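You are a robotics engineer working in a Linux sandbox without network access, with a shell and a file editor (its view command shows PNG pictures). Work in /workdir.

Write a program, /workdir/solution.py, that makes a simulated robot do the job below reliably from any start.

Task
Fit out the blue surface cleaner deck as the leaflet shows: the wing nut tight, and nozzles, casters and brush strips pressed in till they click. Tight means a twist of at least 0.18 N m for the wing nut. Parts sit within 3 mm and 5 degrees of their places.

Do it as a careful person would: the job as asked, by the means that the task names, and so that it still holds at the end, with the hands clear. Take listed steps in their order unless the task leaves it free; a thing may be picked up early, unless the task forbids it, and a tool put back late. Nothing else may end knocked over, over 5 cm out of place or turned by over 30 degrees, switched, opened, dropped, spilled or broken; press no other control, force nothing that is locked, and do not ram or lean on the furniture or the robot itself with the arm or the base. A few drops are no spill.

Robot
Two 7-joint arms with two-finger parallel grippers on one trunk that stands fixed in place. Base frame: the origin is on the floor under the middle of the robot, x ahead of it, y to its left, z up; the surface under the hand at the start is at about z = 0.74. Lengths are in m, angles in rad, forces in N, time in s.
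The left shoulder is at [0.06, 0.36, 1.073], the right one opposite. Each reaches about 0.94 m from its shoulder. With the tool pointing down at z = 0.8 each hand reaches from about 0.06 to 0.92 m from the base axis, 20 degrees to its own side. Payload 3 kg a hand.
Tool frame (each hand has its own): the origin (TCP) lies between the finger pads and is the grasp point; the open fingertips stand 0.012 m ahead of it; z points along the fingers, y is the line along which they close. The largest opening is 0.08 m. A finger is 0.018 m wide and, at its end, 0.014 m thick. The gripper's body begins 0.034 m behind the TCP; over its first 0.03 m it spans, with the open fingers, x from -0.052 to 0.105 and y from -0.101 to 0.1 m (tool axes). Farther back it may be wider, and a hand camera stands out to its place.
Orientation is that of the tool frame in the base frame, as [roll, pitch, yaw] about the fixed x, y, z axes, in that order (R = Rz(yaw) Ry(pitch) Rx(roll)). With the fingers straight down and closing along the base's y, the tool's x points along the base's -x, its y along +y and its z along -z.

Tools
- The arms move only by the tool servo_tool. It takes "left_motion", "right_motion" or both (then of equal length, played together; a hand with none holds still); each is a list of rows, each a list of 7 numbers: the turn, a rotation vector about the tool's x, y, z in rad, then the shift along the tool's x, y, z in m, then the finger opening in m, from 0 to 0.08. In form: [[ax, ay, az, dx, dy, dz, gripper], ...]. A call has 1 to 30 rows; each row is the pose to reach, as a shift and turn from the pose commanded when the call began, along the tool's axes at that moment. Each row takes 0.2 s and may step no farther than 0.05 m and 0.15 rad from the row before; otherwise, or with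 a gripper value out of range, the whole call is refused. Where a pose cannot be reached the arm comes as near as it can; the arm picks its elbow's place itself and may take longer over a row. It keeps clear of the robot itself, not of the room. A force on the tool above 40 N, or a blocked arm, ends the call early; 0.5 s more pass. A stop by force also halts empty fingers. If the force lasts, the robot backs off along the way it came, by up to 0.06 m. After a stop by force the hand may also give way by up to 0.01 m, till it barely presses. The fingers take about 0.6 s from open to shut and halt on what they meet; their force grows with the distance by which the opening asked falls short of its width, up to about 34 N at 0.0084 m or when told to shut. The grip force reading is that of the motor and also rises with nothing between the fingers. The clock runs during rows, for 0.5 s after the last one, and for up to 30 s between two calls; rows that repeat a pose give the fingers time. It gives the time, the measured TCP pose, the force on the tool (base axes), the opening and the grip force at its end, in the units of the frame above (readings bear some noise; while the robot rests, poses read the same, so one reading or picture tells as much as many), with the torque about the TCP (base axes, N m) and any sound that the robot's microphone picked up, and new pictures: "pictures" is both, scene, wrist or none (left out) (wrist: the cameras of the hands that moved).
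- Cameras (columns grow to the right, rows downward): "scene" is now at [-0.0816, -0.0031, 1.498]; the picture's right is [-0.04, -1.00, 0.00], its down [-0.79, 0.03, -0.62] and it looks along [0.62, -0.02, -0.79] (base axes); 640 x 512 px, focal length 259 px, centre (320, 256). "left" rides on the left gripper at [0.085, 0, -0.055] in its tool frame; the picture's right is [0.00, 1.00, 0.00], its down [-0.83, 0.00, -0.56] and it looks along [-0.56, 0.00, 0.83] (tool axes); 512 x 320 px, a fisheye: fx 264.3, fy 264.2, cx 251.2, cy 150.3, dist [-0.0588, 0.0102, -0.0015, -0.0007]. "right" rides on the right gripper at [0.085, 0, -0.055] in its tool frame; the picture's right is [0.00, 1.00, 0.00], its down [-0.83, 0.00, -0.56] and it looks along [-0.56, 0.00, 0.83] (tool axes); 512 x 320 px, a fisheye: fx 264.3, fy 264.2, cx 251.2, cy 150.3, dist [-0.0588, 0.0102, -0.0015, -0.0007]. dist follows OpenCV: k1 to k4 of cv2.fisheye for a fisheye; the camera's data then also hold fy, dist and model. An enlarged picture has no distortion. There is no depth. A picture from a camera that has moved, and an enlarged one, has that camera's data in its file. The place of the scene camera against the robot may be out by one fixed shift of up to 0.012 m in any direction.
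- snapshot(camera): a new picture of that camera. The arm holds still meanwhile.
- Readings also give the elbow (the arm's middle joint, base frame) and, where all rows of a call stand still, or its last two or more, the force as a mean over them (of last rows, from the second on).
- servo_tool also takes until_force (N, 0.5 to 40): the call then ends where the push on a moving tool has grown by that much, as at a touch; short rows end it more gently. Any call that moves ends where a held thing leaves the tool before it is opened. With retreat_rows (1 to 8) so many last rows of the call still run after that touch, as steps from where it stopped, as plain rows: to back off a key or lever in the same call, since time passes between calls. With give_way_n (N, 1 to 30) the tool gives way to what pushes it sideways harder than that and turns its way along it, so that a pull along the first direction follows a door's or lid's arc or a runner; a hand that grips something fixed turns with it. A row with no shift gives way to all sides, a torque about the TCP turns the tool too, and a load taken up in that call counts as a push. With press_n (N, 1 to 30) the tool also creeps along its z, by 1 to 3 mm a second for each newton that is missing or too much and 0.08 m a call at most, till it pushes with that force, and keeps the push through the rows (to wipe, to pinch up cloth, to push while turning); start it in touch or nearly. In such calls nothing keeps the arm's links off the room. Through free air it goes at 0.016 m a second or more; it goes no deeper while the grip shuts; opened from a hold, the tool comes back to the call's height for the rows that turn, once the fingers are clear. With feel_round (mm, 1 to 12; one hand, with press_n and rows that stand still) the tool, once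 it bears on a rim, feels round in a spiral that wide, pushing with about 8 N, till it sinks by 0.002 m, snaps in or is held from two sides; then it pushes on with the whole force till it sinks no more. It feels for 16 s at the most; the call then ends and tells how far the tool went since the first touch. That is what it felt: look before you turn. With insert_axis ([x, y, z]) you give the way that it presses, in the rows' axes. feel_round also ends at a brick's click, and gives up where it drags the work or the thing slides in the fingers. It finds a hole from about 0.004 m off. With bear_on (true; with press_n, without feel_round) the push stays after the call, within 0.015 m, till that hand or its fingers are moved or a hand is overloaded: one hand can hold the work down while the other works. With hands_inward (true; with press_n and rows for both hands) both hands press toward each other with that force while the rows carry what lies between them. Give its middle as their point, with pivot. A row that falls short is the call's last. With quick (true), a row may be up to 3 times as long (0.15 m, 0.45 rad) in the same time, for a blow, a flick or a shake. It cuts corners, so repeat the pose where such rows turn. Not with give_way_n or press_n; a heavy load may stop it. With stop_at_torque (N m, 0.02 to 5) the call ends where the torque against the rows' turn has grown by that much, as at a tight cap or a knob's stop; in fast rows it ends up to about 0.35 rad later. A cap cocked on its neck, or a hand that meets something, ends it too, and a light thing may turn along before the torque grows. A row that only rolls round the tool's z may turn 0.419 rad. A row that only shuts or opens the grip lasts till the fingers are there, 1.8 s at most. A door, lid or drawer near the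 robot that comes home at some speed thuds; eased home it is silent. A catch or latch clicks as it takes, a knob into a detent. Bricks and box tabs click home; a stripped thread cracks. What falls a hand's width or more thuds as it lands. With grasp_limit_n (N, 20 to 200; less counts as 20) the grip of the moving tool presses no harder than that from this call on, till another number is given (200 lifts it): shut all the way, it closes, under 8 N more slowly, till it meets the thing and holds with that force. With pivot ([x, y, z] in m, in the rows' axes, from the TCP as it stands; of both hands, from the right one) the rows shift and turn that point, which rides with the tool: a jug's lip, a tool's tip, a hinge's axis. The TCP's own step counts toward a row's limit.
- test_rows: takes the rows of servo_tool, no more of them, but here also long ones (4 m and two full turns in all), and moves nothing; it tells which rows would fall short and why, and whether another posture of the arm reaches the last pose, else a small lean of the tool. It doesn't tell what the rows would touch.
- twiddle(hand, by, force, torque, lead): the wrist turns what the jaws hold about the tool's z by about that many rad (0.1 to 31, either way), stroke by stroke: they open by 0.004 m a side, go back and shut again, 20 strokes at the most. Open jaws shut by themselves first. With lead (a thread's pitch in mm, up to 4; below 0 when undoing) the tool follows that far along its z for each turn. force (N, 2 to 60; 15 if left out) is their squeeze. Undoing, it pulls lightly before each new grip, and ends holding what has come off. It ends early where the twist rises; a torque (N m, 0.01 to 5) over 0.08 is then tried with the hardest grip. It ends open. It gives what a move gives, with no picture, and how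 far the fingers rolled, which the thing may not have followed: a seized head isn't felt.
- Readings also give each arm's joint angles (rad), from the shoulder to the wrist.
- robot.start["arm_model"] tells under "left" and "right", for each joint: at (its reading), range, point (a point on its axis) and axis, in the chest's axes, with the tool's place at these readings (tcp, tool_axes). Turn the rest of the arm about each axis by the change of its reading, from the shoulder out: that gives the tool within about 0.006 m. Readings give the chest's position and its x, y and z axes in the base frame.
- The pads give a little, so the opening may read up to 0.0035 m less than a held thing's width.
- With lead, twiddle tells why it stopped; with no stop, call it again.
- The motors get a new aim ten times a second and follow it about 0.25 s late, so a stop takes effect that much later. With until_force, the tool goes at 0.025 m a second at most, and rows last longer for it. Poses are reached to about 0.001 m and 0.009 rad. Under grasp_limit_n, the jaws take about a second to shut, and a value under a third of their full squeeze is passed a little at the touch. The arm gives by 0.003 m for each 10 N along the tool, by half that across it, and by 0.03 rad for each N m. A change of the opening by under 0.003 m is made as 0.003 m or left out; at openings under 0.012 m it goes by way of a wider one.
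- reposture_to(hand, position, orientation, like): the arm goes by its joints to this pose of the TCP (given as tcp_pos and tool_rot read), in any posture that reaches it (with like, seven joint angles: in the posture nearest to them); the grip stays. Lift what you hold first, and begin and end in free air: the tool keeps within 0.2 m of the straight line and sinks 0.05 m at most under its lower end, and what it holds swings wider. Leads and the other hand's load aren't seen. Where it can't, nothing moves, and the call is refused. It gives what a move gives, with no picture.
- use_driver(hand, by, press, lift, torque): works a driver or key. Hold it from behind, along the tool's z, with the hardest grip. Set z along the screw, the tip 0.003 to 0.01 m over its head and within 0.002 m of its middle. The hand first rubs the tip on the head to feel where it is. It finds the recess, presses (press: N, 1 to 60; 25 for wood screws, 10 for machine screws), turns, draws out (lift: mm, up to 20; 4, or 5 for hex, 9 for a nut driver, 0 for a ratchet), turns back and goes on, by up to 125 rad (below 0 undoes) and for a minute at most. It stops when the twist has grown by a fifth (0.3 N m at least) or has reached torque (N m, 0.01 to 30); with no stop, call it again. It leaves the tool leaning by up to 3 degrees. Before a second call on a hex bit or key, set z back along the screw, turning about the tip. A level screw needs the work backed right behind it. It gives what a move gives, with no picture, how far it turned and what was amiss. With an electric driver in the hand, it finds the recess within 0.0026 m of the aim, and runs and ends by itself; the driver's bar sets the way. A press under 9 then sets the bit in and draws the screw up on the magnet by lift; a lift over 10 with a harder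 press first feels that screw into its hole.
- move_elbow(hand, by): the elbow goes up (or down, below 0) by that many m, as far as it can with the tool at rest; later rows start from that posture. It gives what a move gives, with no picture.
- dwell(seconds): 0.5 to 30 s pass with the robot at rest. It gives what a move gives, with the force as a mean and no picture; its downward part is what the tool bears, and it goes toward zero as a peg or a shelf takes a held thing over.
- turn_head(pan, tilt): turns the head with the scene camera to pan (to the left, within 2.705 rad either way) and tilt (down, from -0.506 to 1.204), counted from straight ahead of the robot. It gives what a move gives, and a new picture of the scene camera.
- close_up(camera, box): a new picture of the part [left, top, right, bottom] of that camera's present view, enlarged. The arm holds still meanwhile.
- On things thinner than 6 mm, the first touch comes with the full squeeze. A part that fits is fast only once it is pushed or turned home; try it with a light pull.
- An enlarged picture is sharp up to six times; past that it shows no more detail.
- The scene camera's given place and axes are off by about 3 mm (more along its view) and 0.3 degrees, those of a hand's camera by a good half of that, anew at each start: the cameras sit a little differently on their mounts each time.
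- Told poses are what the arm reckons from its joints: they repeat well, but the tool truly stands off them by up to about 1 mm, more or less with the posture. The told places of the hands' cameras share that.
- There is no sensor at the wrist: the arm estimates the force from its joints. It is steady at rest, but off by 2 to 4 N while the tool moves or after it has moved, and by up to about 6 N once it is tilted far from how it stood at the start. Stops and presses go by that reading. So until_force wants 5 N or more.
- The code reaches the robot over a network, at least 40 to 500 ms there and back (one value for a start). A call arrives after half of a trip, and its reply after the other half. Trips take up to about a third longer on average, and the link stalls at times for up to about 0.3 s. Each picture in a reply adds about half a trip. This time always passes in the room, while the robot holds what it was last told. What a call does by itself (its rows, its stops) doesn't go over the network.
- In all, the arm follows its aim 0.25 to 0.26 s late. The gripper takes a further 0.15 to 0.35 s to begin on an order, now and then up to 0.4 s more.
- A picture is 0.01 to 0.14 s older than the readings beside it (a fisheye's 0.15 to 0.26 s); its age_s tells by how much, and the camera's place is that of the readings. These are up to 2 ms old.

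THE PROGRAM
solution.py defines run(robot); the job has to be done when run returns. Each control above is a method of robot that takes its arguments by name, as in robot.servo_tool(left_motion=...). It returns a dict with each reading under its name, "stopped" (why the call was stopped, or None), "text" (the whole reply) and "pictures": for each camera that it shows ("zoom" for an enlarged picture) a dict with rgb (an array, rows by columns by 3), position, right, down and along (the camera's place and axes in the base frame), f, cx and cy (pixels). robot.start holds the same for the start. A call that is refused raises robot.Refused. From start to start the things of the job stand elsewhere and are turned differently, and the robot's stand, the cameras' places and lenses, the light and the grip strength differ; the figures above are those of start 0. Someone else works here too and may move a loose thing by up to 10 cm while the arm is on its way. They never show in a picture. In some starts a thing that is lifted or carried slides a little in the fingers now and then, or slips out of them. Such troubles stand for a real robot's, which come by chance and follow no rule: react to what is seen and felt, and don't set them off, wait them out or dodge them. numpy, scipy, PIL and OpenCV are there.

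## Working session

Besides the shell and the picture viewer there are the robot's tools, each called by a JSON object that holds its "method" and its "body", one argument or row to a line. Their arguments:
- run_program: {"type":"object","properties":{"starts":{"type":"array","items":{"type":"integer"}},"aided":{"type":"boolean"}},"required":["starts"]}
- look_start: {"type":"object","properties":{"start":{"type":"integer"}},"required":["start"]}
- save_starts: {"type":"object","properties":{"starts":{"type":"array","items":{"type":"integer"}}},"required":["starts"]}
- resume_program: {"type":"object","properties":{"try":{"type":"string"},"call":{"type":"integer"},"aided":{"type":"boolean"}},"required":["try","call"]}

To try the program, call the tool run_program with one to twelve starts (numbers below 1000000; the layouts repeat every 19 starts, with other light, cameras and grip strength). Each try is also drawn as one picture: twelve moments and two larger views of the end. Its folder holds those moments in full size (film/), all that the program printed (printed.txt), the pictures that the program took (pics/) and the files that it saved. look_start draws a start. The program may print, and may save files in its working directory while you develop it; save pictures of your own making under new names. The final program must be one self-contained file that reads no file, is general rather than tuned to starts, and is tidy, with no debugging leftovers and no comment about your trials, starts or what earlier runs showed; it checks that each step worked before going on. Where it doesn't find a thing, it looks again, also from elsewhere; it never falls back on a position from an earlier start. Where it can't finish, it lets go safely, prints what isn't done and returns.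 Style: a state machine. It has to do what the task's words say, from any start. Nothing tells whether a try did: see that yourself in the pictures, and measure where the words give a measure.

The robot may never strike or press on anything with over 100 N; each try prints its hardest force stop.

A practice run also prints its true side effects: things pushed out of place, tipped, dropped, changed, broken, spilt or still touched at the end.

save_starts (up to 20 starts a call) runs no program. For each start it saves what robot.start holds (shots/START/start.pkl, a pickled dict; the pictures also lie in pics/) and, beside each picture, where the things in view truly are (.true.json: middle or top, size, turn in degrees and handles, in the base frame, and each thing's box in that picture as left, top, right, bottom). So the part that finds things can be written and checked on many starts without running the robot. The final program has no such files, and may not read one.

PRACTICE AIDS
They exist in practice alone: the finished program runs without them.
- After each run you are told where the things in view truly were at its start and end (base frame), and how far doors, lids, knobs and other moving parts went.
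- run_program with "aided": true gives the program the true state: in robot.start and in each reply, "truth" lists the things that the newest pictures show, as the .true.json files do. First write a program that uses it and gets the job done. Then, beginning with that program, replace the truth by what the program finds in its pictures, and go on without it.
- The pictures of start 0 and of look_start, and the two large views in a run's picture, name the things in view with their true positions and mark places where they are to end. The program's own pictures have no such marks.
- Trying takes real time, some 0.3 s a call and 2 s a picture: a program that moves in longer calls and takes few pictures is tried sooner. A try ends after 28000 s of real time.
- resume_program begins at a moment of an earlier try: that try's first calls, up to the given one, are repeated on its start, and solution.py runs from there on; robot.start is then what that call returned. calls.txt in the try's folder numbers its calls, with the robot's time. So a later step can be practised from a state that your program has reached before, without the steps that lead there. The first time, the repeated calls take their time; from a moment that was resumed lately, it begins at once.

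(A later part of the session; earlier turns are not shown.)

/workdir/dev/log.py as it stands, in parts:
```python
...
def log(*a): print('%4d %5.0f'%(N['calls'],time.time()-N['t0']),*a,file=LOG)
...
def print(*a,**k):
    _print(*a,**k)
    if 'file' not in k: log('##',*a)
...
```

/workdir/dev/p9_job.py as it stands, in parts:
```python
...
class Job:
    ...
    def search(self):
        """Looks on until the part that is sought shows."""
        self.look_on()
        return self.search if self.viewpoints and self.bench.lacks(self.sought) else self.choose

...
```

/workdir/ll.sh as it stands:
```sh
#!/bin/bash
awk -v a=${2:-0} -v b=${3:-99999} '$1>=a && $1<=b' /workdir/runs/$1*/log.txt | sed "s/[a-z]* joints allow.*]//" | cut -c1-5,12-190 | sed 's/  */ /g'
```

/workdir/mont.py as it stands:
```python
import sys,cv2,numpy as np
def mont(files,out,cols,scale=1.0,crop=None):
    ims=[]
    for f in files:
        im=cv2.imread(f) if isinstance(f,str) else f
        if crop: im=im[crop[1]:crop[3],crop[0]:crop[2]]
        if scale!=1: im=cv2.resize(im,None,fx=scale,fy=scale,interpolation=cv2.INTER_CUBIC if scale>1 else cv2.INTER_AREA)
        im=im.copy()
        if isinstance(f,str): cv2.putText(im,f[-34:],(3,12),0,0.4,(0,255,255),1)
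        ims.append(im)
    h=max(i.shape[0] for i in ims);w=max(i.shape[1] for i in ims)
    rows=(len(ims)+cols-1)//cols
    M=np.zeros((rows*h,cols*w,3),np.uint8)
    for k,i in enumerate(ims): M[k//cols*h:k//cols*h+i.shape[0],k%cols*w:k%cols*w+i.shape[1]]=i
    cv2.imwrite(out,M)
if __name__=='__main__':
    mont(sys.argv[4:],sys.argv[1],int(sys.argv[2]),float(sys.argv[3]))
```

```bash
cd /workdir; ./ll.sh 061_start508 492 540; ls runs/061_start508/v0{49,50,51,52,53}*.jpg; cat vs.py
```

```text
 492 in hand [0.8 0. 0.3] [ 0.2 -0.9 0.6]
 492 view 492 caster 0.62/0.62/1.00 [ 0.457 -0.004 0.986]
 492 == route
 492 == seat caster right tilt 1 cost 0.0 at [0.346, 0.096, 0.833] spot [0.0, 0.0, 27.0] w 23 
 493 repos r dt 4.8 [0.3947, 0.0546, 0.9888] F [0.7, -0.9, -0.9] Tz 0.02 w 0.0238 j7 -1.805 
 494 repos r dt 3.0 [0.3469, 0.0959, 0.9794] F [1.0, -0.8, -0.5] Tz -0.11 w 0.0238 j7 -0.552 
 495 servo r dt 1.9 [0.3464, 0.0961, 0.8694] F [1.7, -1.1, -0.9] Tz -0.07 w 0.0238 j7 -0.487 
 496 in hand [ 0.2 0. -0.2] [-0.3 -0.1 0.1]
 497 seat moved [0. 0. 0.]
 497 view 496 caster 0.61/0.61/1.00 [0.347 0.09 0.857]
 497 view 497 socket 0.27/0.27/0.95 [0.349 0.098 0.794]
 498 servo r dt 6.4 [0.3462, 0.0963, 0.8552] F [0.6, -1.5, -0.2] Tz 0.06 w 0.0238 j7 -0.457 
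 498 over 22.1 [ 0.1 -0.2] [ 0. -0. -0.3]
 499 servo r {'until_force': 7} dt 2.2 [0.3471, 0.097, 0.851] F [1.7, -0.4, 1.2] Tz -0.07 w 0.0238 j7 -0.449 stopped in row 5 (right hand): the force on the tool changed by as m
 499 over 17.8 [-0.8 0.9] [ 0.4 0.4 -0.3]
 500 servo r {'press_n': 9} dt 2.3 [0.347, 0.0973, 0.8373] F [3.5, 2.7, 0.5] Tz 0.07 w 0.0238 j7 -0.438 
 500 over 4.1 [-1.1 0.8] [ 0.3 0.4 -0.3]
 500 over 4.1 [-1.1 0.8] [ 0.3 0.4 -0.3]
 501 servo r {'press_n': 14} dt 2.3 [0.3472, 0.0976, 0.8362] F [0.2, -2.8, 13.4] Tz -0.09 w 0.0238 j7 -0.438 
 502 servo r {'press_n': 19} dt 2.3 [0.3477, 0.0974, 0.8351] F [-1.0, -5.0, 17.9] Tz 0.08 w 0.0238 j7 -0.44 heard: snap
 502 over 1.9 [-1.2 1.4] [ 0.1 0.4 -0.3]
 503 servo r dt 2.0 [0.3477, 0.0974, 0.8351] F [-0.3, -2.4, 0.1] Tz 0.1 w 0.0336 j7 -0.44 
 504 servo r dt 1.9 [0.3458, 0.097, 0.8711] F [1.8, 0.1, -0.7] Tz -0.15 w 0.0336 j7 -0.461 
 505 servo r dt 1.7 [0.3484, 0.0991, 0.881] F [1.0, -0.2, -2.7] Tz -0.1 w 0.0336 j7 -0.475 
 506 - caster [0.347 0.09 0.82 ]
 506 view 506 caster 0.34/0.34/0.99 [0.348 0.09 0.824]
 506 ## seat: the caster does not show in its place
 506 == recover
 506 == choose
 506 == search
 507 servo r dt 3.5 [0.3475, 0.0983, 0.9798] F [1.3, -0.3, -0.8] Tz 0.05 w 0.0336 j7 -0.539 
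 508 repos r dt 3.6 [0.5337, -0.3434, 1.0388] F [0.8, -0.9, 1.0] Tz -0.1 w 0.0336 j7 -0.737 
 509 repos r dt 2.7 [0.2999, -0.6799, 1.0804] F [0.3, -0.6, -0.7] Tz 0.04 w 0.0336 j7 -0.923 
 510 servo r dt 2.3 [0.3005, -0.6797, 1.0792] F [0.1, -0.2, 0.2] Tz 0.04 w 0.0336 j7 -0.918 
 511 repos l dt 4.4 [0.3805, 0.159, 0.9832] F [-0.7, -0.4, 0.1] Tz 0.13 w 0.0189 j7 -0.33 
 512 servo l dt 1.5 [0.3818, 0.1585, 0.983] F [0.3, -0.7, -0.1] Tz 0.17 w 0.0189 j7 -0.339 
 513 servo l dt 2.0 [0.3818, 0.1585, 0.983] F [0.3, -0.6, -0.1] Tz 0.17 w 0.0801 j7 -0.339 
 513 aim [-0.12 0.11 0.02] left
 514 view 514 
 515 servo l dt 3.9 [0.2784, 0.0563, 0.9834] F [0.9, -2.2, -0.5] Tz 0.07 w 0.0801 j7 0.185 
 515 aim [-0.12 0.11 0.02] left
 516 view 516 
 517 servo l dt 4.3 [0.3863, 0.0045, 0.9758] F [-1.7, -0.2, 1.1] Tz -0.01 w 0.0801 j7 0.934 
 517 aim [-0.12 0.11 0.02] left
 518 view 518 caster 0.56/0.56/1.00 [0.348 0.1 0.823]
 519 repos l dt 33.2 [0.3876, 0.1841, 1.0106] F [0.0, -0.8, 1.2] Tz 0.24 w 0.0801 j7 -0.101 
 520 servo l dt 1.6 [0.3877, 0.1841, 1.0106] F [-2.0, -0.1, 1.8] Tz 0.32 w 0.0801 j7 -0.098 
 520 aim [-0.12 0.12 0.08] left
 521 view 521 
 522 servo l dt 3.5 [0.2965, 0.0811, 1.0258] F [0.3, -0.8, -0.1] Tz 0.06 w 0.0801 j7 0.353 
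 522 aim [-0.12 0.12 0.08] left
 523 view 523 
 524 servo l dt 4.0 [0.3828, 0.0357, 1.0183] F [1.1, -0.3, 1.6] Tz 0.19 w 0.0801 j7 1.237 
 524 aim [-0.12 0.12 0.08] left
 525 + caster [0.348 0.101 0.823] yaw 92 z [ 0.5 -0. 0.9]
 525 view 525 caster 0.71/0.71/1.00 [0.348 0.101 0.824]
 525 == choose
 525 == pick caster right tilt 31 cost 1.2 at [0.348, 0.09, 0.832] spot [0.0, 0.0, 27.0] w 23 
 526 repos l dt 33.3 [0.4883, 0.3937, 1.0487] F [-1.2, 0.3, 0.2] Tz 0.09 w 0.0801 j7 0.154 
 527 repos l dt 2.9 [0.2998, 0.6801, 1.0798] F [-0.4, -0.6, 0.3] Tz -0.03 w 0.0801 j7 -0.92 
 528 servo l dt 1.6 [0.2999, 0.6799, 1.0798] F [0.1, -0.7, 0.9] Tz 0.03 w 0.0801 j7 -0.923 
 529 repos r dt 3.5 [0.6311, -0.3663, 1.0477] F [1.5, -0.8, -0.3] Tz -0.14 w 0.0336 j7 -2.192 
 530 repos r dt 2.8 [0.3489, 0.0584, 0.98] F [1.7, -1.5, -1.7] Tz -0.02 w 0.0336 j7 -3.129 
 531 servo r dt 2.0 [0.3496, 0.0587, 0.8829] F [1.2, -1.2, -2.2] Tz 0.09 w 0.0336 j7 -2.978 
 532 servo r dt 2.1 [0.3497, 0.0587, 0.883] F [1.2, -1.1, -2.2] Tz 0.09 w 0.0801 j7 -2.978 
 533 view 533 caster 0.64/0.64/1.00 [0.348 0.099 0.823]
 534 servo r dt 6.0 [0.3484, 0.0772, 0.8503] F [1.2, -1.0, -0.7] Tz 0.16 w 0.0339 j7 -2.808 
 535 servo r {'until_force': 10} dt 2.3 [0.3479, 0.0887, 0.8314] F [0.8, -1.3, -0.1] Tz 0.02 w 0.0339 j7 -2.772 
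 536 servo r dt 1.7 [0.348, 0.0887, 0.8315] F [0.8, -1.4, 0.0] Tz 0.02 w 0.0238 j7 -2.772 
 536 - caster [0.348 0.099 0.823]
 537 servo r dt 2.4 [0.3485, 0.0697, 0.8863] F [-0.5, 2.2, -15.9] Tz -0.08 w 0.0245 j7 -2.944 
 537 == route
 537 == seat caster right tilt 1 cost 0.0 at [0.347, 0.095, 0.833] spot [0.0, 0.0, 27.0] w 23 
 538 servo r dt 3.1 [0.3477, 0.0696, 0.9801] F [3.2, -3.8, -14.5] Tz -0.18 w 0.0248 j7 -3.089 
 539 repos r dt 3.1 [0.5303, 0.1003, 1.0324] F [2.4, -0.7, 0.2] Tz 0.04 w 0.0 j7 -1.827 stopped (right hand): the held thing left the tool; the commanded pose is now the measur
 539 ## seat: the caster has slipped out of the right hand
 539 == recover
 539 - caster [0.538 0.102 1.022]
 539 == choose
 539 == search
 540 repos r dt 4.6 [0.3004, -0.6796, 1.0804] F [2.1, -0.4, 0.3] Tz -0.12 w 0.0 j7 -0.923 
runs/061_start508/v0492.jpg
runs/061_start508/v0496.jpg
runs/061_start508/v0497.jpg
runs/061_start508/v0506.jpg
runs/061_start508/v0514.jpg
runs/061_start508/v0516.jpg
runs/061_start508/v0518.jpg
runs/061_start508/v0521.jpg
runs/061_start508/v0523.jpg
runs/061_start508/v0525.jpg
runs/061_start508/v0533.jpg
import sys,glob,cv2,os
from mont import mont
run=sys.argv[1]; F=sorted(glob.glob(f'/workdir/runs/{run}*/v*.jpg'))
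ims=[cv2.imread(min(F,key=lambda f:abs(int(f[-8:-4])-int(n)))) for n in sys.argv[2:]]
ims=[cv2.resize(i,(512,512)) for i in ims]; mont(ims,'/workdir/v/a.png',min(4,len(ims)),.7 if len(ims)>2 else 1)
```

```bash
cd /workdir; cat dev/p8_bench.py
```

```text
# ---------------------------------------------------------------- what is known of the bench

PARTS = {"bearing": 1, "bar": 1, "nut": 1, "nozzle": 2, "caster": 4, "strip": 4}
LOOK_ALIKES = (("block",), ("strip",), ("caster", "bearing"), ("bar", "nut"), ("nozzle",))


def symmetric_turns(period):
    return [turn(Z, k * period * DEG) for k in range(360 // period)]


class Bench:
    """The things on the bench, as far as the pictures have shown them.

    Hints are points that deserve a closer look; snags are points at which the fingertips have met something unseen.
    """

    def __init__(self, rig):
        self.rig, self.things, self.deck, self.cradle = rig, [], None, None
        self.hints, self.footprint, self.snags = [], [], []

    @property
    def holder(self):
        """The hand that holds the deck aside, if one does."""
        return next((hand for hand, load in self.rig.loads.items() if load.thing is self.deck), None)

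    @property
    def middle(self):
        """The point of the bench under the spindle of the deck in its cradle."""
        return self.cradle.pose[:3, 3]

    @property
    def assembly(self):
        return [self.deck] + [thing for thing in self.things if thing.fitted]

    def every(self, *kinds):
        return [thing for thing in self.things if thing.kind in kinds]

    def loose(self, *kinds):
        return [thing for thing in self.every(*kinds or PARTS) if not thing.fitted]

    def fallen(self, *kinds):
        """The loose parts that lie on the deck."""
        return [thing for thing in self.loose(*kinds)
                if thing.centre[2] > TABLE + 0.04 and norm(thing.centre - self.middle) < 0.2]

    def lacks(self, *kinds):
        return any(len(self.every(kind)) < PARTS.get(kind, 1) for kind in kinds)

    def add(self, kind, pose):
        thing = Thing(kind, pose)
        self.things.append(thing)
        self.footprint += [thing.centre[:2]] if kind in PARTS else list(carry(pose, thing.shape.corners)[:, :2])
        return thing

    def forget(self, thing):
        if thing in self.things:
            self.things.remove(thing)

    def room(self, *but):
        clouds = [thing.cloud() for thing in self.things if thing not in but]
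        clouds += [[snag] for snag in self.snags if all(norm(thing.cloud() - snag).min() > 5 * MM for thing in but)]
        return Room(TABLE, clouds + (self.rig.clouds(self.holder) if self.holder else []))

    def bare_room(self):
        """The room with no loose parts in it, and with the deck in its cradle."""
        home = self.cradle.pose @ inverse(self.deck.pose)
        return Room(TABLE, [thing.cloud() for thing in self.things if thing.kind not in ("deck", *PARTS)]
                    + [carry(home, thing.cloud()) for thing in self.assembly])

    def move_deck(self, pose):
        change = pose @ inverse(self.deck.pose)
        for thing in self.assembly:
            thing.pose = change @ thing.pose

    def overhang(self, cloud):
        """How far points that lie lower than the deck reach in under it."""
        return 0.137 - norm((cloud - self.middle)[:, :2]).min() if cloud[:, 2].mean() < TABLE + 0.04 else -np.inf

    def view(self, hand, point, radius, *but):
        """An enlarged picture; it knows what stands in the way."""
        view = self.rig.look(hand, point, radius)
        view.screens = self.rig.screens() + [(thing.shape, thing.pose) for thing in self.things if thing not in but
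                                             and (thing.fitted or thing.kind in ("deck", "cradle", "block", "leaflet"))]
        return view

    def head_view(self, picture, point, radius):
        whole = View(picture, camera_pose(picture))
        zoom = self.rig.enlarge("scene", whole.project(point), radius * whole.scale(point) * np.array([1, 0.8]))
        return View(zoom, whole.pose, self.rig.screens())

    def find_deck(self, pan, tilt):
        """Finds the deck roughly with the head's camera, and the leaflets that stand in a row behind it."""
        picture = self.rig.call("turn_head", pan=pan, tilt=tilt)["pictures"]["scene"]
        whole, looks = View(picture, camera_pose(picture)), LOOKS["deck"]
        for pixel, area in whole.blobs(looks.colour, TABLE + looks.mark[2]):
            point = whole.on_level(pixel, TABLE + looks.mark[2])
            if not self.deck and looks.areas[0] / 2 < area < looks.areas[1] and norm(point[:2]) < 1.1:
                view = self.head_view(picture, point, 0.4)
                fit = looks.search(view, view.project(point), [TABLE], 0.06)
                if fit.merit > looks.least:
                    self.deck, self.cradle = self.add("deck", fit.pose), self.add("cradle", fit.pose)
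        for aside in (0, 0.66) if self.deck else ():
            point = self.deck.pose[:3, 3] + [0.29, aside, LOOKS["leaflet"].mark[2]]
            view = self.head_view(picture, point, 0.48)
            fit = LOOKS["leaflet"].search(view, view.project(point), [TABLE], 0.14)
            if fit.merit > LOOKS["leaflet"].least:
                self.add("leaflet", fit.pose)

    def refit(self, thing, views, slack):
        """Fits a known thing anew, and tells whether it showed well enough for that."""
        looks = LOOKS[thing.kind]
        fit = looks.settle(thing.pose, views, slack)
        if fit.merit > looks.least:
            thing.pose = fit.pose
        return fit.merit > looks.least

    def confirm(self, hand, thing):
        """Fits a loose part anew from close by, unless the deck hides it; tells whether it may still be there."""
        standing = thing.pose[2, 2] > 0.995 and thing.pose[2, 3] < TABLE + 4 * MM
        looks = LOOKS[thing.kind] if standing else close_looks(thing.kind)
        view = self.view(hand, thing.centre, min(thing.shape.radius, 0.1) + 0.02)
        if view.shows(thing.cloud()[::7], thing.shape).mean() < 0.25:
            return True
        fit = looks.along_curve(looks.settle(thing.pose, [view], 6 * MM), view)
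        pixel = view.project(carry(thing.pose, looks.mark))
        if fit.merit < 0.75 and thing.shape.radius < 0.06:
            other = looks.search(view, pixel, self.floors(view, pixel), 0.01)
            fit = other if other.merit > fit.merit + 0.08 else fit
        paint = looks.paint_share(fit.pose, view)[0]
        if fit.score < min(0.48 - 0.23 * paint, 0.35) or paint < 0.2:
            return False
        thing.pose = righted(thing.kind, fit.pose, [view])
        return True

    def measure_deck(self, hand):
        """Fits the deck from above.  Its x is to be the long side of the key, and points to the right if it can."""
        deck, looks = self.deck, LOOKS["deck"]
        view = self.view(hand, deck.centre, 0.21)
        fit = looks.search(view, view.project(carry(deck.pose, looks.mark)), [TABLE], 0.03)
        if fit.merit < looks.least:
            raise Setback("the deck does not show from above")
        poses = sorted((fit.pose @ quarter for quarter in symmetric_turns(90)), key=lambda pose: pose[1, 0])
        view = self.view(hand, carry(fit.pose, (0, 0, 0.07)), 0.04, deck)
        fits = [Fit(SHAPES["spindle"], pose, [view], [0.002] * 3 + [3 * MM, 3 * MM, 0.3 * MM], (4, 2, 1, 0.5))
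                for pose in poses[:2]]
        deck.pose = self.cradle.pose = poses[int(fits[1].score > fits[0].score + 0.05)]

    def follow_deck(self, views):
        """Fits the deck however it leans and is turned, first its rim, then its lugs; tells whether it showed."""
        deck, looks = self.deck, LOOKS["deck"]

        def best(guesses, *reaches):
            fits = (Fit(deck.shape, guess, views, [0.2] * 3 + [0.03] * 3, (*reaches, 3, 1.5, 1)) for guess in guesses)
            return max(fits, key=lambda fit: fit.score)

        guesses = [shift(*offset) @ deck.pose for offset in cuboid((0, -0.03, 0.03), (0, -0.03, 0.03), (0, -0.04))]
        guesses += [looks.search(view, view.project(carry(deck.pose, looks.mark)), [TABLE + 0.015], 0.1).pose for view in views]
        pose = best(guesses + [best(guesses, 24, 12, 6).pose]).pose
        pose = pose @ turn(Z, yaw_of(inverse(pose) @ deck.pose))
        fit = best(pose @ turn(Z, yaw * DEG) for yaw in np.arange(-45, 45, 1.5))
        if fit.score > 0.38:
            self.move_deck(fit.pose)
        return fit.score > 0.38

    def cradled(self):
        distance, angle = gap_between(self.deck.pose, self.cradle.pose)
        return distance < 6 * MM and angle < 2 * DEG and abs(self.deck.pose[2, 3] - TABLE) < 2.2 * MM

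    def floors(self, view, pixel):
        """The heights of what a thing at that pixel may rest on."""
        floors = [TABLE]
        for thing in self.every("block", "deck"):
            height, half = (22, (70, 110)) if thing.kind == "block" else (DECK_FLOOR, (120, 120))
            local = carry(inverse(thing.pose), view.on_level(pixel, TABLE + (height + 12) * MM))
            if np.all(np.abs(local[:2]) < np.array(half) * MM):
                floors.append(TABLE + height * MM)
        return floors

    def has_room(self, kind, pose):
        """Whether a thing at that pose leaves the deck and the other things their room."""
        cloud = carry(pose, SHAPES[kind].cloud[::len(SHAPES[kind].cloud) // 300 + 1])
        heights = cloud[norm((cloud - self.middle)[:, :2]) < 0.119, 2] - TABLE - DECK_FLOOR * MM
        if cloud[:, 2].min() < TABLE - 4 * MM or heights.min(initial=0) < -4 * MM and heights.max() > 2 * MM:
            return False
        for thing in self.things:
            if norm(thing.centre - cloud[0]) < thing.shape.radius + 0.2:
                local = carry(inverse(thing.pose), cloud)
                depth = 1.5 * MM * (-1 if thing.kind == kind else 1)
                inside = np.any([solid.holds(local, depth) for solid in thing.shape.solids], axis=0)
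                if inside.mean() > (0.2 if thing.kind in ("block", kind) else 0.04):
                    return False
        return True

    def plausible(self, kind, fit):
        """Whether a fit counts.  Shadows pass for a strip's edges, but not for its thin black bow on a light ground."""
        looks, view = LOOKS[kind], fit.matches[0].view
        spill = looks.spill(fit.pose, view) if kind == "strip" else 0
        plain = kind == "strip" and looks.paint_share(fit.pose, view)[0] - spill > 0.82
        return (fit.merit > looks.least - 0.15 * plain and fit.seen > (0.7 if looks.shape.radius > 0.06 else 0.4)
                and spill < 0.2 and self.has_room(kind, fit.pose))

    def identify(self, hand, wide, pixel, kinds):
        """Tells what a patch of colour belongs to, from enlarged pictures of it."""
        point, floors, found = wide.on_level(pixel, TABLE + 0.015), self.floors(wide, pixel), []
        close = self.view(hand, point, 0.055) if kinds[-1] in ("bearing", "nut", "nozzle") else None
        for kind in kinds:
            looks, shape = LOOKS[kind], SHAPES[kind]
            if shape.radius < 0.06:
                fit = looks.search(close, close.project(point), floors, 0.016)
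            else:
                fit = looks.search(wide, pixel, floors, 0.012 if close else 0.06)
                if fit.merit > 0.7 * looks.least:
                    view = self.view(hand, carry(fit.pose, shape.centre), shape.radius + 0.025)
                    view.known = wide.known
                    fit = looks.search(view, view.project(carry(fit.pose, looks.mark)), floors, 0.012 if close else 0.035)
            if self.plausible(kind, fit):
                found.append((fit.merit - looks.least, kind, righted(kind, fit.pose, [fit.matches[0].view])))
            elif fit.merit > 0.7 * looks.least and all(norm(point - hint) > 0.06 for hint in self.hints):
                self.hints.append(point)
        for lead, kind, pose in sorted(found, key=lambda option: option[0])[-1:]:
            if self.lacks(kind) or lead > 0.15:
                self.add(kind, pose)

    def peer(self, hand, point, kind):
        """Looks for a part by its outline alone, for in deep shade its colour does not show."""
        view = self.view(hand, point, 0.1)
        fit = LOOKS[kind].search(view, view.project(point), [TABLE], 0.08)
        if self.plausible(kind, fit):
            self.add(kind, fit.pose)

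    def explained(self, view, colour):
        """The pixels of the hands, and of the known things that bear a colour."""
        known = [(thing.shape, thing.pose) for thing in self.things if thing.kind == "leaflet" or colour == "bright"
                 or thing.kind in LOOKS and LOOKS[thing.kind].colour == colour]
        return np.any([view.outline(shape, pose, 7 * MM) for shape, pose in known + self.rig.screens()], axis=0)

    def unexplained(self, view, colour, areas):
        """The middle pixels of the patches of a colour that belong to nothing known."""
        skip = self.explained(view, colour)
        for thing in self.every("deck", "cradle", "block") if colour == "black" else ():
            skip |= view.outline(thing.shape, thing.pose, 12 * MM)
        for pixel, area in view.blobs(colour, TABLE + 0.015, skip):
            point = view.on_level(pixel, TABLE + 0.015)
            if areas[0] < area < areas[1] and np.all(np.abs(point - self.middle - 0.05 * X)[:2] < (0.3, 0.6)):
                yield pixel

    def stray(self, kind, views):
        """The fit of a part that lies anyhow, if views from several sides show one."""
        looks = close_looks(kind)
        strange = [view.masks[looks.colour] & ~self.explained(view, looks.colour) for view in views]
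        strange = [cv2.morphologyEx(np.uint8(mask), cv2.MORPH_OPEN, np.ones((2, 2))) > 0 for mask in strange]
        fit = looks.anyhow(views, strange, lambda pose: self.has_room(kind, pose))
        if not fit:
            return None
        cloud = carry(fit.pose, looks.shape.cloud)
        if kind == "bearing" and fit.pose[2, 2] < 0:
            fit.pose = fit.pose @ turn_about(looks.shape.centre, np.pi * X)
        elif kind == "strip" and fit.pose[2, 2] > 0.98 and cloud[:, 2].min() < TABLE + 0.01 and self.room().gap(cloud) > 8 * MM:
            standing = shift(*fit.pose[:2, 3], TABLE) @ turn(Z, yaw_of(fit.pose))
            fit.pose = LOOKS[kind].settle(standing, views, 12 * MM).pose
        fit.pose = righted(kind, fit.pose, views)
        return fit

    def notice(self, hand):
        """Brings the list of things up to date with all that a hand camera shows."""
        wide = self.view(hand, carry(self.rig.camera(hand), 0.3 * Z), 1)
        for leaflet in self.every("leaflet"):
            self.refit(leaflet, [wide], 0.016)
        for thing in self.loose(*PARTS, "block"):
            share, count = LOOKS[thing.kind].paint_share(thing.pose, wide)
            if count > len(thing.shape.paint) / 4 and share < 0.1:
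                looks = LOOKS[thing.kind]
                fit = looks.settle(thing.pose, [self.view(hand, thing.centre, thing.shape.radius + 0.03)], 6 * MM)
                if fit.seen > 0.7 and fit.merit < 0.7 * looks.least:
                    self.forget(thing)
        for kinds in LOOK_ALIKES:
            tried = []
            areas = min(LOOKS[kind].areas[0] for kind in kinds), max(LOOKS[kind].areas[1] for kind in kinds)
            while len(tried) < 12 and self.lacks(*kinds):
                wide.known = [(thing.shape, thing.pose) for thing in self.things]
                fresh = [pixel for pixel in self.unexplained(wide, LOOKS[kinds[0]].colour, areas)
                         if all(norm(pixel - old) > 6 for old in tried)]
                if not fresh:
                    break
                tried.append(fresh[0])
                self.identify(hand, wide, fresh[0], kinds)
        for pixel in self.unexplained(wide, "bright", LOOKS["stand"].areas):
            self.try_bright(hand, wide, pixel)

    def try_bright(self, hand, wide, pixel):
        """Tells whether a bright patch is the stand, or the bearing, whose thin red ring may not show from afar."""
        if self.lacks("stand"):
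            fit = LOOKS["stand"].search(wide, pixel, [TABLE], 0.012)
            if self.plausible("stand", fit):
                self.add("stand", fit.pose)
        if self.lacks("bearing") and LOOKS["bearing"].search(wide, pixel, self.floors(wide, pixel), 0.008).score > 0.4:
            self.identify(hand, wide, pixel, ("bearing",))

    def free_spots(self, hand, away):
        """Places on the bench, among the things that were found on it, the roomiest and handiest first."""
        hull = ConvexHull(self.footprint)
        grid = cuboid(*(np.arange(low, high, 0.01) for low, high in zip(hull.min_bound, hull.max_bound)), (TABLE,))
        grid = grid[(grid[:, :2] @ hull.equations[:, :2].T + hull.equations[:, 2]).max(axis=1) < -0.015]
        room = np.min([cKDTree(thing.cloud()[:, :2]).query(grid[:, :2])[0] - 0.02 * (thing.kind in ("deck", "leaflet"))
                       for thing in self.things + [Thing("deck", self.cradle.pose)]], axis=0)
        merit = (np.minimum(room, 0.08) - 0.08 * norm(grid - [0.5, 0.15 * self.rig.arms[hand].side, TABLE])
                 + np.minimum(norm(grid - away), 0.1))
        spots = []
        for spot in grid[np.argsort(-merit)]:
            if len(spots) < 80 and all(norm(spot - other) > (0.05 if len(spots) < 16 else 0.025) for other in spots):
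                spots.append(spot)
        return spots


# ---------------------------------------------------------------- getting about

GATE = TABLE + 0.24


class Pilot:
    """Takes a hand and its load from place to place, clear of everything.

    It keeps a list of the poses at which a hand has failed, so that they are not planned again.
    """

    def __init__(self, rig, bench):
        self.rig, self.bench, self.failed = rig, bench, []

    def meeting_point(self):
        return [np.clip(self.bench.middle[0] - 0.06, 0.45, 0.56), 0, GATE]

    def room(self, hand):
        return Room(TABLE, [thing.cloud() for thing in self.bench.things] + self.rig.clouds(OTHER[hand]))

    def clearance(self, hand, room, tool):
        clearance, load = room.hand_room(tool, self.rig.width(hand)), self.rig.loads.get(hand)
        if load:
            cloud = carry(tool @ inverse(load.grip.pose), load.thing.shape.cloud[::4])
            clearance = min(clearance, room.gap(cloud) - 2 * MM, cloud[:, 2].min() - TABLE)
        return clearance

    def follow(self, hand, room, start, joints, goal, margin=-0.02):
        """The posture at the end of the straight way to the goal, if that is clear and within reach."""
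        distance, angle = gap_between(start, goal)
        count = int(max(distance / 0.02, angle / 0.15)) + 1
        least = min(self.clearance(hand, room, start), self.clearance(hand, room, goal), 7 * MM) - 1.5 * MM
        for k in range(1, count + 1):
            tool = blend(start, goal, k / count)
            (joints,), (reached,) = self.rig.arms[hand].track(joints[None], tool, margin)
            if not reached or self.clearance(hand, room, tool) < least:
                return None
        return joints

    def gates(self, hand, room, pose, joints, margin=-0.02):
        """Ways from the pose out into free air: the poses on the way, and the posture at the last one.

        A load is not held high near the bench's front edge, if there is a wide way in from it.
        """
        home = unit((self.rig.arms[hand].shoulder - pose[:3, 3]) * [1, 1, 0])
        ways = [(higher, backed(pose, back), pull)
                for higher, back, pull in itertools.product((0, 0.08), (0, 0.08), (0, 0.06, 0.13, 0.22))]
        ways.append((0, raised(pose, 0.05), -0.08))
        inward = self.bench.middle[0] - 0.05 - pose[0, 3] if hand in self.rig.loads else 0
        if inward > 0.03 and pose[2, 3] < GATE - 0.1:
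            corners = [shift(inward, 0, up) @ pose for up in (0.02, 0.06, 0.1)]
            ways[:0] = [(0, corner, 0) for corner in corners
                        if all(self.clearance(hand, room, blend(pose, corner, k / 12)) > 0.018 for k in range(13))]
        for higher, corner, pull in ways:
            gate = shift(*pull * home) @ raised(corner, max(GATE - corner[2, 3], 0) + higher)
            posture = self.follow(hand, room, pose, joints, corner, margin)
            if posture is not None and self.clearance(hand, room, gate) > 0.018:
                posture = self.follow(hand, room, corner, posture, gate, margin)
                if posture is not None:
                    yield [gate] if alike(corner, pose) else [corner, gate], posture

    def swing_clear(self, hand, room, start, end):
        """Whether the arm can go from one posture to the other by its joints."""
        arm, other = self.rig.arms[hand], OTHER[hand]
        postures = np.linspace(start, end, int(np.abs(end - start).max() / 0.07) + 3)
        tools = arm.chain(postures)[2]
        apart = cKDTree(link_points(self.rig.arms[other], self.rig.joints(other))).query(link_points(arm, postures))[0]
        return (tools[:, 2, 3].min() > min(GATE - 0.07, tools[0, 2, 3] - 3 * MM)
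                and apart.min() > min(2 * LINK_RADIUS, apart[[0, -1]].min() - 0.01)
                and room.arm_clear(arm, postures[1:-1]).all()
                and all(self.clearance(hand, room, tool) > 0.012 for tool in tools))

    def vias(self, hand, start, end):
        """Easy postures high over the bench, ever farther from the middle of the direct way."""
        arm, spread = self.rig.arms[hand], np.linspace(0.15, 1, 4000)[:, None]
        postures = (start + end) / 2 + spread * np.random.default_rng(0).standard_normal((len(spread), 7))
        offset = arm.chain(postures)[2][:, :3, 3] - [0.5, 0.1 * arm.side, GATE + 0.12]
        good = np.all(np.abs(offset) < (0.2, 0.45, 0.12), axis=1) & (arm.room(postures) > 0.2) & (arm.strain(postures) < 2)
        return postures[good][:60]

    def rest(self, hand):
        """The pose and posture in which an arm waits, out of the other's way."""
        arm = self.rig.arms[hand]
        pose = shift(0.3, 0.68 * arm.side, TABLE + 0.34) @ DOWN
        postures = arm.postures(pose)
        return pose, postures[arm.strain(postures).argmin()]

    def travel(self, hand, pose, joints):
        if OTHER[hand] not in self.rig.loads:
            self.park(OTHER[hand])
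        self.failed.append((hand, pose))
        self.go(hand, pose, joints)
        self.failed.pop()

    def routes(self, hand, outs, ins):
        """A way out, the postures to swing through, and a way in; the plainest first."""
        pairs = [(outs[a], ins[b]) for a, b in sorted(itertools.product(range(len(outs)), range(len(ins))), key=sum)]
        for (way_out, first), (way_in, last) in pairs[:30]:
            yield way_out, [first, last], way_in
        for (way_out, first), (way_in, last) in pairs[:3]:
            yield from ((way_out, [first, via, last], way_in) for via in self.vias(hand, first, last))

    def go(self, hand, pose, joints):
        """Goes straight, or out into free air and there by the joints.  With no straight way out, it swings at once."""
        rig, arm = self.rig, self.rig.arms[hand]
        room, here, now = self.room(hand), rig.tool(hand), rig.joints(hand)
        if gap_between(here, pose)[0] < 0.15:
            posture = self.follow(hand, room, here, now, pose)
            if posture is not None and np.abs(posture - joints).max() < 0.5:
                return rig.glide(hand, pose)
        ins = list(self.gates(hand, room, pose, joints))
        for outs in (self.gates(hand, room, here, now), [([here], now)], self.gates(hand, room, here, now, -0.6)):
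            for way_out, postures, way_in in self.routes(hand, list(outs), ins):
                if all(self.swing_clear(hand, room, *ends) for ends in zip(postures, postures[1:])):
                    if gap_between(here, way_out[-1])[0] > 5 * MM:
                        rig.glide(hand, *way_out)
                    for via in postures[1:-1]:
                        rig.swing_to(hand, arm.chain(via)[2], via)
                    rig.swing_to(hand, way_in[-1], postures[-1])
                    return rig.glide(hand, *way_in[-2::-1], pose)
        raise Setback(f"the {hand} arm finds no clear way")

    def park(self, hand):
        pose, joints = self.rest(hand)
        if gap_between(self.rig.tool(hand), pose)[0] > 0.03:
            self.go(hand, pose, joints)

    def aim(self, point, eye):
        """Brings the camera of a free hand to about that eye, looking at the point; tells which hand it is."""
        rig, room, options = self.rig, self.bench.room(), []
        for pull in (0, 0.1, 0.2):
            for hand in (hand for hand in HANDS if hand not in rig.loads):
                arm = rig.arms[hand]
                at = eye + pull * unit((arm.shoulder - eye) * [1, 1, 0])
                for roll in symmetric_turns(30):
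                    tool = shift(*at) @ swing(-Z, unit(point - at)) @ roll @ DOWN @ inverse(rig.mount[hand])
                    postures = arm.postures(tool)
                    if len(postures) and room.hand_room(tool, OPEN) > 0.012:
                        costs = arm.strain(postures) + 0.05 * np.sum((postures - rig.joints(hand)) ** 2, axis=1)
                        costs += 99 * ~room.arm_clear(arm, postures) - 1.5 * arm.side * (point - self.bench.middle)[1]
                        options.append((costs.min(), hand, tool, postures[costs.argmin()]))
            for cost, hand, tool, joints in sorted(options, key=lambda option: option[0])[:1]:
                if cost < 8:
                    self.travel(hand, tool, joints)
                    if rig.opening[hand] < OPEN:
                        rig.stay(hand, opening=OPEN)
                    return hand
        return None
```

```bash
cd /workdir; python vs.py 061_start508 496 497 506 518 525 533; cat dev/p2_shapes.py | sed -n 60,157p
```

```text
        lines += arc(radius, 0.3, (side, 0), (0, 1), (-STRIP_HALF, STRIP_HALF), 60)
    for side in (-1, 1):
        way, normal = heading(side * STRIP_HALF), heading(side * (STRIP_HALF + np.pi / 2))
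        lines += line(inner * way + 0.3 * Z, outer * way + 0.3 * Z, normal, Z)
        for radius in (inner, outer):
            lines += line(radius * way + Z, radius * way + 17 * Z, Z)
    return Shape(strip_solids(False), lines, step=2, spacing=3)


def backing_shape():
    """The edges of a strip's backing, as they show from close by."""
    lines = []
    for side, end in itertools.product((-1, 1), (-1, 1)):
        way, normal = heading(end * STRIP_HALF), heading(end * (STRIP_HALF + np.pi / 2))
        radius, z = STRIP_RADIUS + 4 * side, 7.8 + 7.8 * end
        lines += arc(radius, z, (side, 0), span=(-STRIP_HALF, STRIP_HALF), pieces=60)
        lines += line(radius * way, radius * way + 15.6 * Z, unit(normal + side * way)) * 3
        lines += line(radius * way + 15.6 * Z, STRIP_RADIUS * way + 15.6 * Z, Z) * 3
        lines += line(radius * way, STRIP_RADIUS * way, normal) * 3
    return Shape(strip_solids(True), lines, step=1.5, spacing=3)


# ---------------------------------------------------------------- the deck and what stands round it

RIM, SOCKET_TOP, SOCKET_RADIUS, DECK_FLOOR = 80, 66, 165, 46
LUGS = [turn(Z, a * DEG) for a in (45, 135, 225, 315)]


def rim_lines():
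    return [edge for r in (119.6, 122.3, 133.6, 136.2) for edge in arc(r, RIM, pieces=180)]


def groove_shape():
    """The rim with its groove, which ribs divide into one quarter for each strip."""
    ribs = [edge for lug in LUGS for side in (-1, 1)
            for edge in moved(lug, line((123.6, 1.5 * side, RIM - 2), (132.2, 1.5 * side, RIM - 2), Z, side * Y))]
    return Shape([Solid(lathe([(136, 42), (136, DECK_FLOOR)]), drawn=False)], rim_lines() + ribs * 6, step=2)


def socket_solid(pose):
    return Solid(carry(pose, lathe([(12, 43), (12, SOCKET_TOP)])))


def spindle_solids():
    return [Solid(lathe([(19, DECK_FLOOR), (19, 51), (18, 52)])),
            Solid(lathe([(7.5, 51), (7.5, 59.7), (6.2, 61)])),
            Solid(np.vstack([cuboid((-6, 6), (-4.2, 4.2), (60, 75.8)), cuboid((-4.8, 4.8), (-3, 3), (77,))])),
            Solid(lathe([(3, 76), (3, 87.6), (2, 89)], 24))]


def deck_shape():
    """The origin is on the bench under the spindle; x is the long side of the spindle's key."""
    lugs = [lug @ shift(SOCKET_RADIUS) for lug in LUGS]
    lines = rim_lines() + [edge for lug in lugs for edge in moved(lug, arc(6.1, SOCKET_TOP, pieces=18))]
    solids = [socket_solid(lug) for lug in lugs]
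    solids.append(Solid(lathe([(136, 42), (136, DECK_FLOOR)], 72), painted=True, drawn=False))
    for a in np.arange(36) * 10 * DEG:
        wall = [r * heading(a + d) + z * Z for r in (119, 136.8) for d in (0, 10 * DEG) for z in (42, RIM)]
        solids.append(Solid(wall, drawn=False))
    solids += [Solid(carry(lug, cuboid((135, 155), (-3, 3), (42, 63))), drawn=False) for lug in LUGS]
    return Shape(solids, lines, step=4, spacing=4, bulk=solids + spindle_solids())


def cradle_shape():
    """The cross and the four posts on which the deck rests, with the deck's shade."""
    solids = [Solid(carry(lug, cuboid(*box)), drawn=False) for lug in LUGS
              for box in (((123, 177), (-18, 18), (0, 42)), ((0, 180), (-21, 21), (0, 4)))]
    return Shape(solids + [Solid(lathe([(142, 0), (142, 0.5)]), drawn=False, hides=False)], spacing=4, bulk=solids)


BLOCK_HOLES = [(x, y) for x in (-30, 30) for y in (-68, 0, 68)]


def block_shape():
    holes = [edge for x, y in BLOCK_HOLES for edge in moved(shift(x, y), arc(5.3, 22, dark=(-1, 0), pieces=12))]
    return Shape([Solid(cuboid((-60, 60), (-100, 100), (0, 22)), painted=True)], holes, step=4, spacing=4)


def leaflet_shape():
    """The origin is the middle of the panel's foot; it leans back along x."""
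    panel = Solid(plate([(0, 2), (3, 0), (152, 263), (149, 265)], (-210, 210)), painted=True)
    prop = Solid(plate([(0, 0), (190, 0), (95, 160)], (-210, 210)), drawn=False, hides=False)
    return Shape([panel], step=8, spacing=8, bulk=[panel, prop])


def stand_shape():
    """A white foot with a steel pin in it, which belongs to another kit on the bench."""
    foot = Solid(lathe([(24, 0), (24, 14.5)]), painted=True, drawn=False)
    return Shape([foot], arc(24, 14.5), step=2, spacing=4, bulk=[foot, Solid(lathe([(9, 0), (9, 80)]))])


SHAPES = {"bearing": bearing_shape(), "bar": bar_shape(), "nut": nut_shape(), "nozzle": nozzle_shape(),
          "caster": caster_shape(), "strip": strip_shape(), "block": block_shape(), "deck": deck_shape(),
          "leaflet": leaflet_shape(), "backing": backing_shape(), "groove": groove_shape(),
          "cradle": cradle_shape(), "spindle": Shape(spindle_solids(), step=0.8),
          "socket": Shape([socket_solid(np.eye(4))], arc(6.1, SOCKET_TOP, pieces=18), step=0.7),
          "bar end": Shape([Solid(lathe([(9.5, 0.5), (9.5, 18)]))], arc(6.1, 18, pieces=18), step=0.7),
          "stand": stand_shape()}
```

View /workdir/v/a.png

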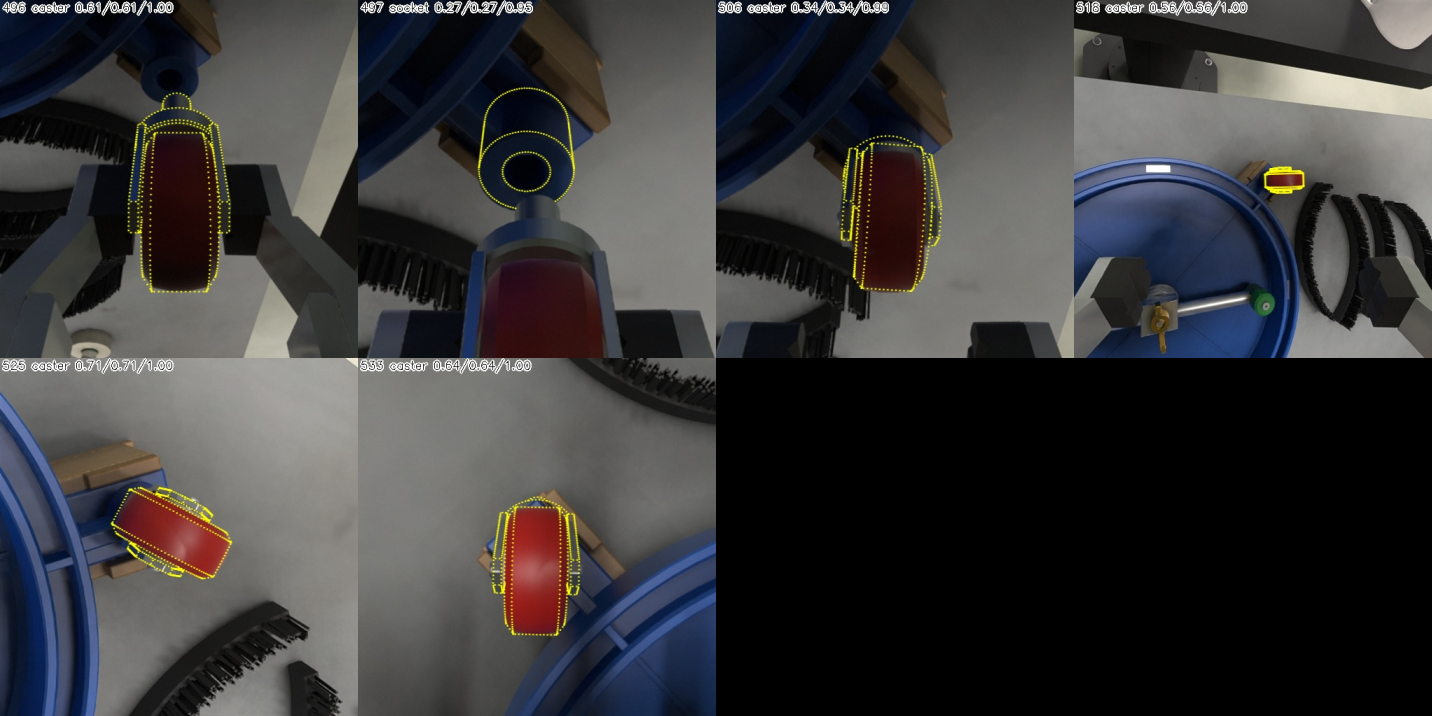

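```bash
cd /workdir; cat dev/p5_rig.py | sed -n 1,125p; cat > /tmp/st.py <<'E'
import glob,re,collections,numpy as np
snd=collections.Counter(); sc=collections.defaultdict(list); multi=0
for f in sorted(glob.glob('/workdir/runs/0[3-6]*/log.txt')):
    L=open(f).read().splitlines(); st=None; n=0
    for i,l in enumerate(L):
        m=re.search(r'== (\w+)',l)
        if m: st=m.group(1)
        m=re.search(r'heard: (.*)',l)
        if m: snd[(st,m.group(1)[:30])]+=1; n+= 'snap' in l
        if '## ' in l and 'fitted' in l and 'all' not in l:
            k=l.split('## ')[1].split()[0]
            if k in('nozzle','caster','strip') and n!=1: print(f[14:27],l.split()[0],k,'snaps',n)
            n=0
            for p in L[i-1:i-6:-1]:
                m=re.search(r'view \d+ %s ([\d.]+)/.*\[(.*)\]'%k,p)
                if m: sc[k].append((float(m.group(1)),float(m.group(2).split()[2]))); break
        if 'does not show in its place' in l or 'not down and tight' in l: print(f[14:27],l[:90], '|', L[i-1][12:110])
print(snd)
for k,v in sc.items():
    v=np.array(v); print(k,len(v),np.percentile(v[:,0],[0,2,10,50]).round(2),np.percentile(v[:,1],[0,2,50,98,100]).round(4))
E
python /tmp/st.py | cut -c1-700 | tail -40
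```

```text
# ---------------------------------------------------------------- the robot's controls, in terms of poses

OPEN = 0.08


class Setback(Exception):
    """Something went otherwise than planned."""


def fisheye_pixel(picture, local):
    """Where a hand camera shows a point that is given in its own axes."""
    off = np.arctan2(norm(local[:2]), local[2])
    bent = off * (1 + sum(k * off ** (2 * n + 2) for n, k in enumerate(picture["dist"])))
    return np.array([picture["cx"], picture["cy"]]) + picture["f"] * bent * unit(local[:2])


def pad_shape():
    """The edges of the open finger pads that face the hand camera."""
    pad = (line((8.9, 9.5, -5.7), (8.9, 9.5, 9), X, -Y) + line((8.9, 2, -6.2), (8.9, 8.5, -6.2), X, -Z)
           + line((-8.9, 2, -6.2), (-8.9, 6.5, -6.2), -Z, X))
    lines = [edge * [1, side, 1] for edge in moved(shift(y=OPEN / MM / 2), pad) for side in (1, -1)]
    return Shape([Solid(cuboid((-9, 9), (-1, 1), (-6, 12)), drawn=False, hides=False)], lines, step=0.5)


class Load:
    """A thing in a hand: the grip, and the width that the fingers read when they took it."""

    def __init__(self, thing, grip, width):
        self.thing, self.grip, self.width = thing, grip, width


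class Rig:
    def __init__(self, robot):
        self.robot, self.reading = robot, dict(robot.start)
        self.lenses = robot.start["pictures"]
        self.arms = {hand: Arm(robot.start, hand) for hand in HANDS}
        self.opening = {hand: OPEN for hand in HANDS}
        self.mount = {hand: inverse(self.tool(hand)) @ camera_pose(self.lenses[hand]) for hand in HANDS}
        self.loads, self.clicks = {}, 0

    def call(self, control, **arguments):
        reply = getattr(self.robot, control)(**arguments)
        self.reading.update(reply)
        self.clicks += any(word in line for line in reply["text"].splitlines() if "heard" in line
                           for word in ("snap", "click"))
        for hand in self.emptied():
            raise Setback(f"the {self.loads[hand].thing.kind} has slipped out of the {hand} hand")
        return reply

    def emptied(self):
        """The hands that have lost their loads."""
        return [hand for hand, load in self.loads.items() if self.width(hand) < min(load.width / 2, 4 * MM)]

    def tool(self, hand):
        return frame(Rotation.from_euler("xyz", self.reading[hand + "_tool_rot"]).as_matrix(),
                     self.reading[hand + "_tcp_pos"])

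    def joints(self, hand):
        return np.array(self.reading[hand + "_joint angles"])

    def width(self, hand):
        return self.reading[hand + "_grip_width"]

    def load_pose(self, hand):
        return self.tool(hand) @ inverse(self.loads[hand].grip.pose)

    def clouds(self, hand):
        """Points on a hand and its load."""
        clouds = [carry(self.tool(hand), hand_cloud(round(self.width(hand) / MM)))]
        return clouds + [carry(self.load_pose(hand), load.thing.shape.cloud) for who, load in self.loads.items() if who == hand]

    def screens(self):
        """The hands and their loads, as they hide things from a camera."""
        return ([(hand_shape(self.width(hand)), self.tool(hand)) for hand in HANDS]
                + [(close_looks(load.thing.kind).shape, self.load_pose(hand)) for hand, load in self.loads.items()])

    def play(self, hand, poses, openings=None, **options):
        """One row for each of these poses."""
        steps = inverse(self.tool(hand)) @ np.array(poses)
        openings = np.clip(np.broadcast_to(self.opening[hand] if openings is None else openings, len(steps)), 0, OPEN)
        self.opening[hand] = openings[-1]
        rows = np.column_stack([rotvec_of(steps), steps[:, :3, 3], openings])
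        return self.call("servo_tool", **{hand + "_motion": rows.tolist()}, **options)

    def glide(self, hand, *goals, step=0.04, rest=1, opening=None, **options):
        """Moves the tool along straight lines through these poses.  Only a touch that is asked for may stop it."""
        path = [self.tool(hand)]
        for goal in goals:
            start = path[-1]
            distance, angle = gap_between(start, goal)
            count = int(max(distance / step, angle / min(0.13, 8 * step))) + 1
            path += [blend(start, goal, (k + 1) / count) for k in range(count)]
        path = path[1:] + path[-1:] * rest
        for first in range(0, len(path), 30):
            if self.play(hand, path[first:first + 30], opening, **options)["stopped"]:
                break
        if not options and 2.5 * MM < gap_between(self.tool(hand), goals[-1])[0] < 0.02:
            self.play(hand, [blend(self.tool(hand), goals[-1], share) for share in (0.5, 1, 1)])
        distance, angle = gap_between(self.tool(hand), goals[-1])
        if not options and (distance > 8 * MM or angle > 5 * DEG):
            raise Setback(f"the {hand} hand did not get where it was sent")
        return distance

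    def stay(self, hand, rows=1, opening=None, **options):
        """Rows that stand still: to work the fingers, or to press."""
        return self.play(hand, [self.tool(hand)] * rows, opening, **options)

    def swing_to(self, hand, pose, joints, most=1.5):
        """Goes to the pose by the joints, in pieces in which none of them turns by more than most."""
        start = self.joints(hand)
        count = int(np.abs(joints - start).max() / most) + 1
        for k in range(1, count + 1):
            like = start + (joints - start) * k / count
            goal = pose if k == count else self.arms[hand].chain(like)[2]
            try:
                reply = self.call("reposture_to", hand=hand, position=goal[:3, 3].tolist(), like=like.tolist(),
                                  orientation=Rotation.from_matrix(goal[:3, :3]).as_euler("xyz").tolist())
            except self.robot.Refused:
                if most > 0.5:
                    return self.swing_to(hand, pose, joints, most / 2)
                self.glide(hand, goal)
            else:
                if reply["stopped"]:
030_start0/lo  238   426 ## tighten: the wing nut is not down and tight |       servo r  dt 1.4 [0.5094, -0.0677, 0.8829] F [-0.1, 0.9, -0.2] Tz -0.19 w 0.0519 j7 -3.641 
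031_start9/lo  216   418 ## tighten: the wing nut is not down and tight |       servo l  dt 1.5 [0.515, -0.0189, 0.8861] F [0.7, 0.7, -0.2] Tz -0.26 w 0.0519 j7 2.073  left
061_start508/  506  1910 ## seat: the caster does not show in its place |     view 506 caster 0.34/0.34/0.99 [0.348 0.09  0.824]
Counter({('seat', 'snap'): 383, ('pick', 'thud'): 25, ('seat', 'thud stopped (right hand): the'): 3, ('seat', 'thud stopped (left hand): the '): 1, ('lay_down', 'thud stopped (right hand): the'): 1, (None, 'snap'): 1, ('pick', 'thud, thud'): 1, ('seat', 'thud, thud'): 1, ('search', 'thud'): 1, ('hand_over', 'thud stopped (right hand): the'): 1, ('lay_down', 'thud, thud stopped (right hand'): 1})
bearing 41 [0.48 0.74 0.81 0.84] [0.795  0.7966 0.798  0.798  0.798 ]
bar 39 [0.66 0.68 0.72 0.77] [0.81  0.81  0.81  0.811 0.811]
nut 43 [0.48 0.48 0.49 0.55] [0.827 0.827 0.828 0.829 0.829]
nozzle 75 [0.84 0.85 0.9  0.94] [0.82   0.82   0.82   0.8215 0.822 ]
caster 141 [0.58 0.71 0.77 0.83] [0.818 0.819 0.821 0.822 0.823]
```

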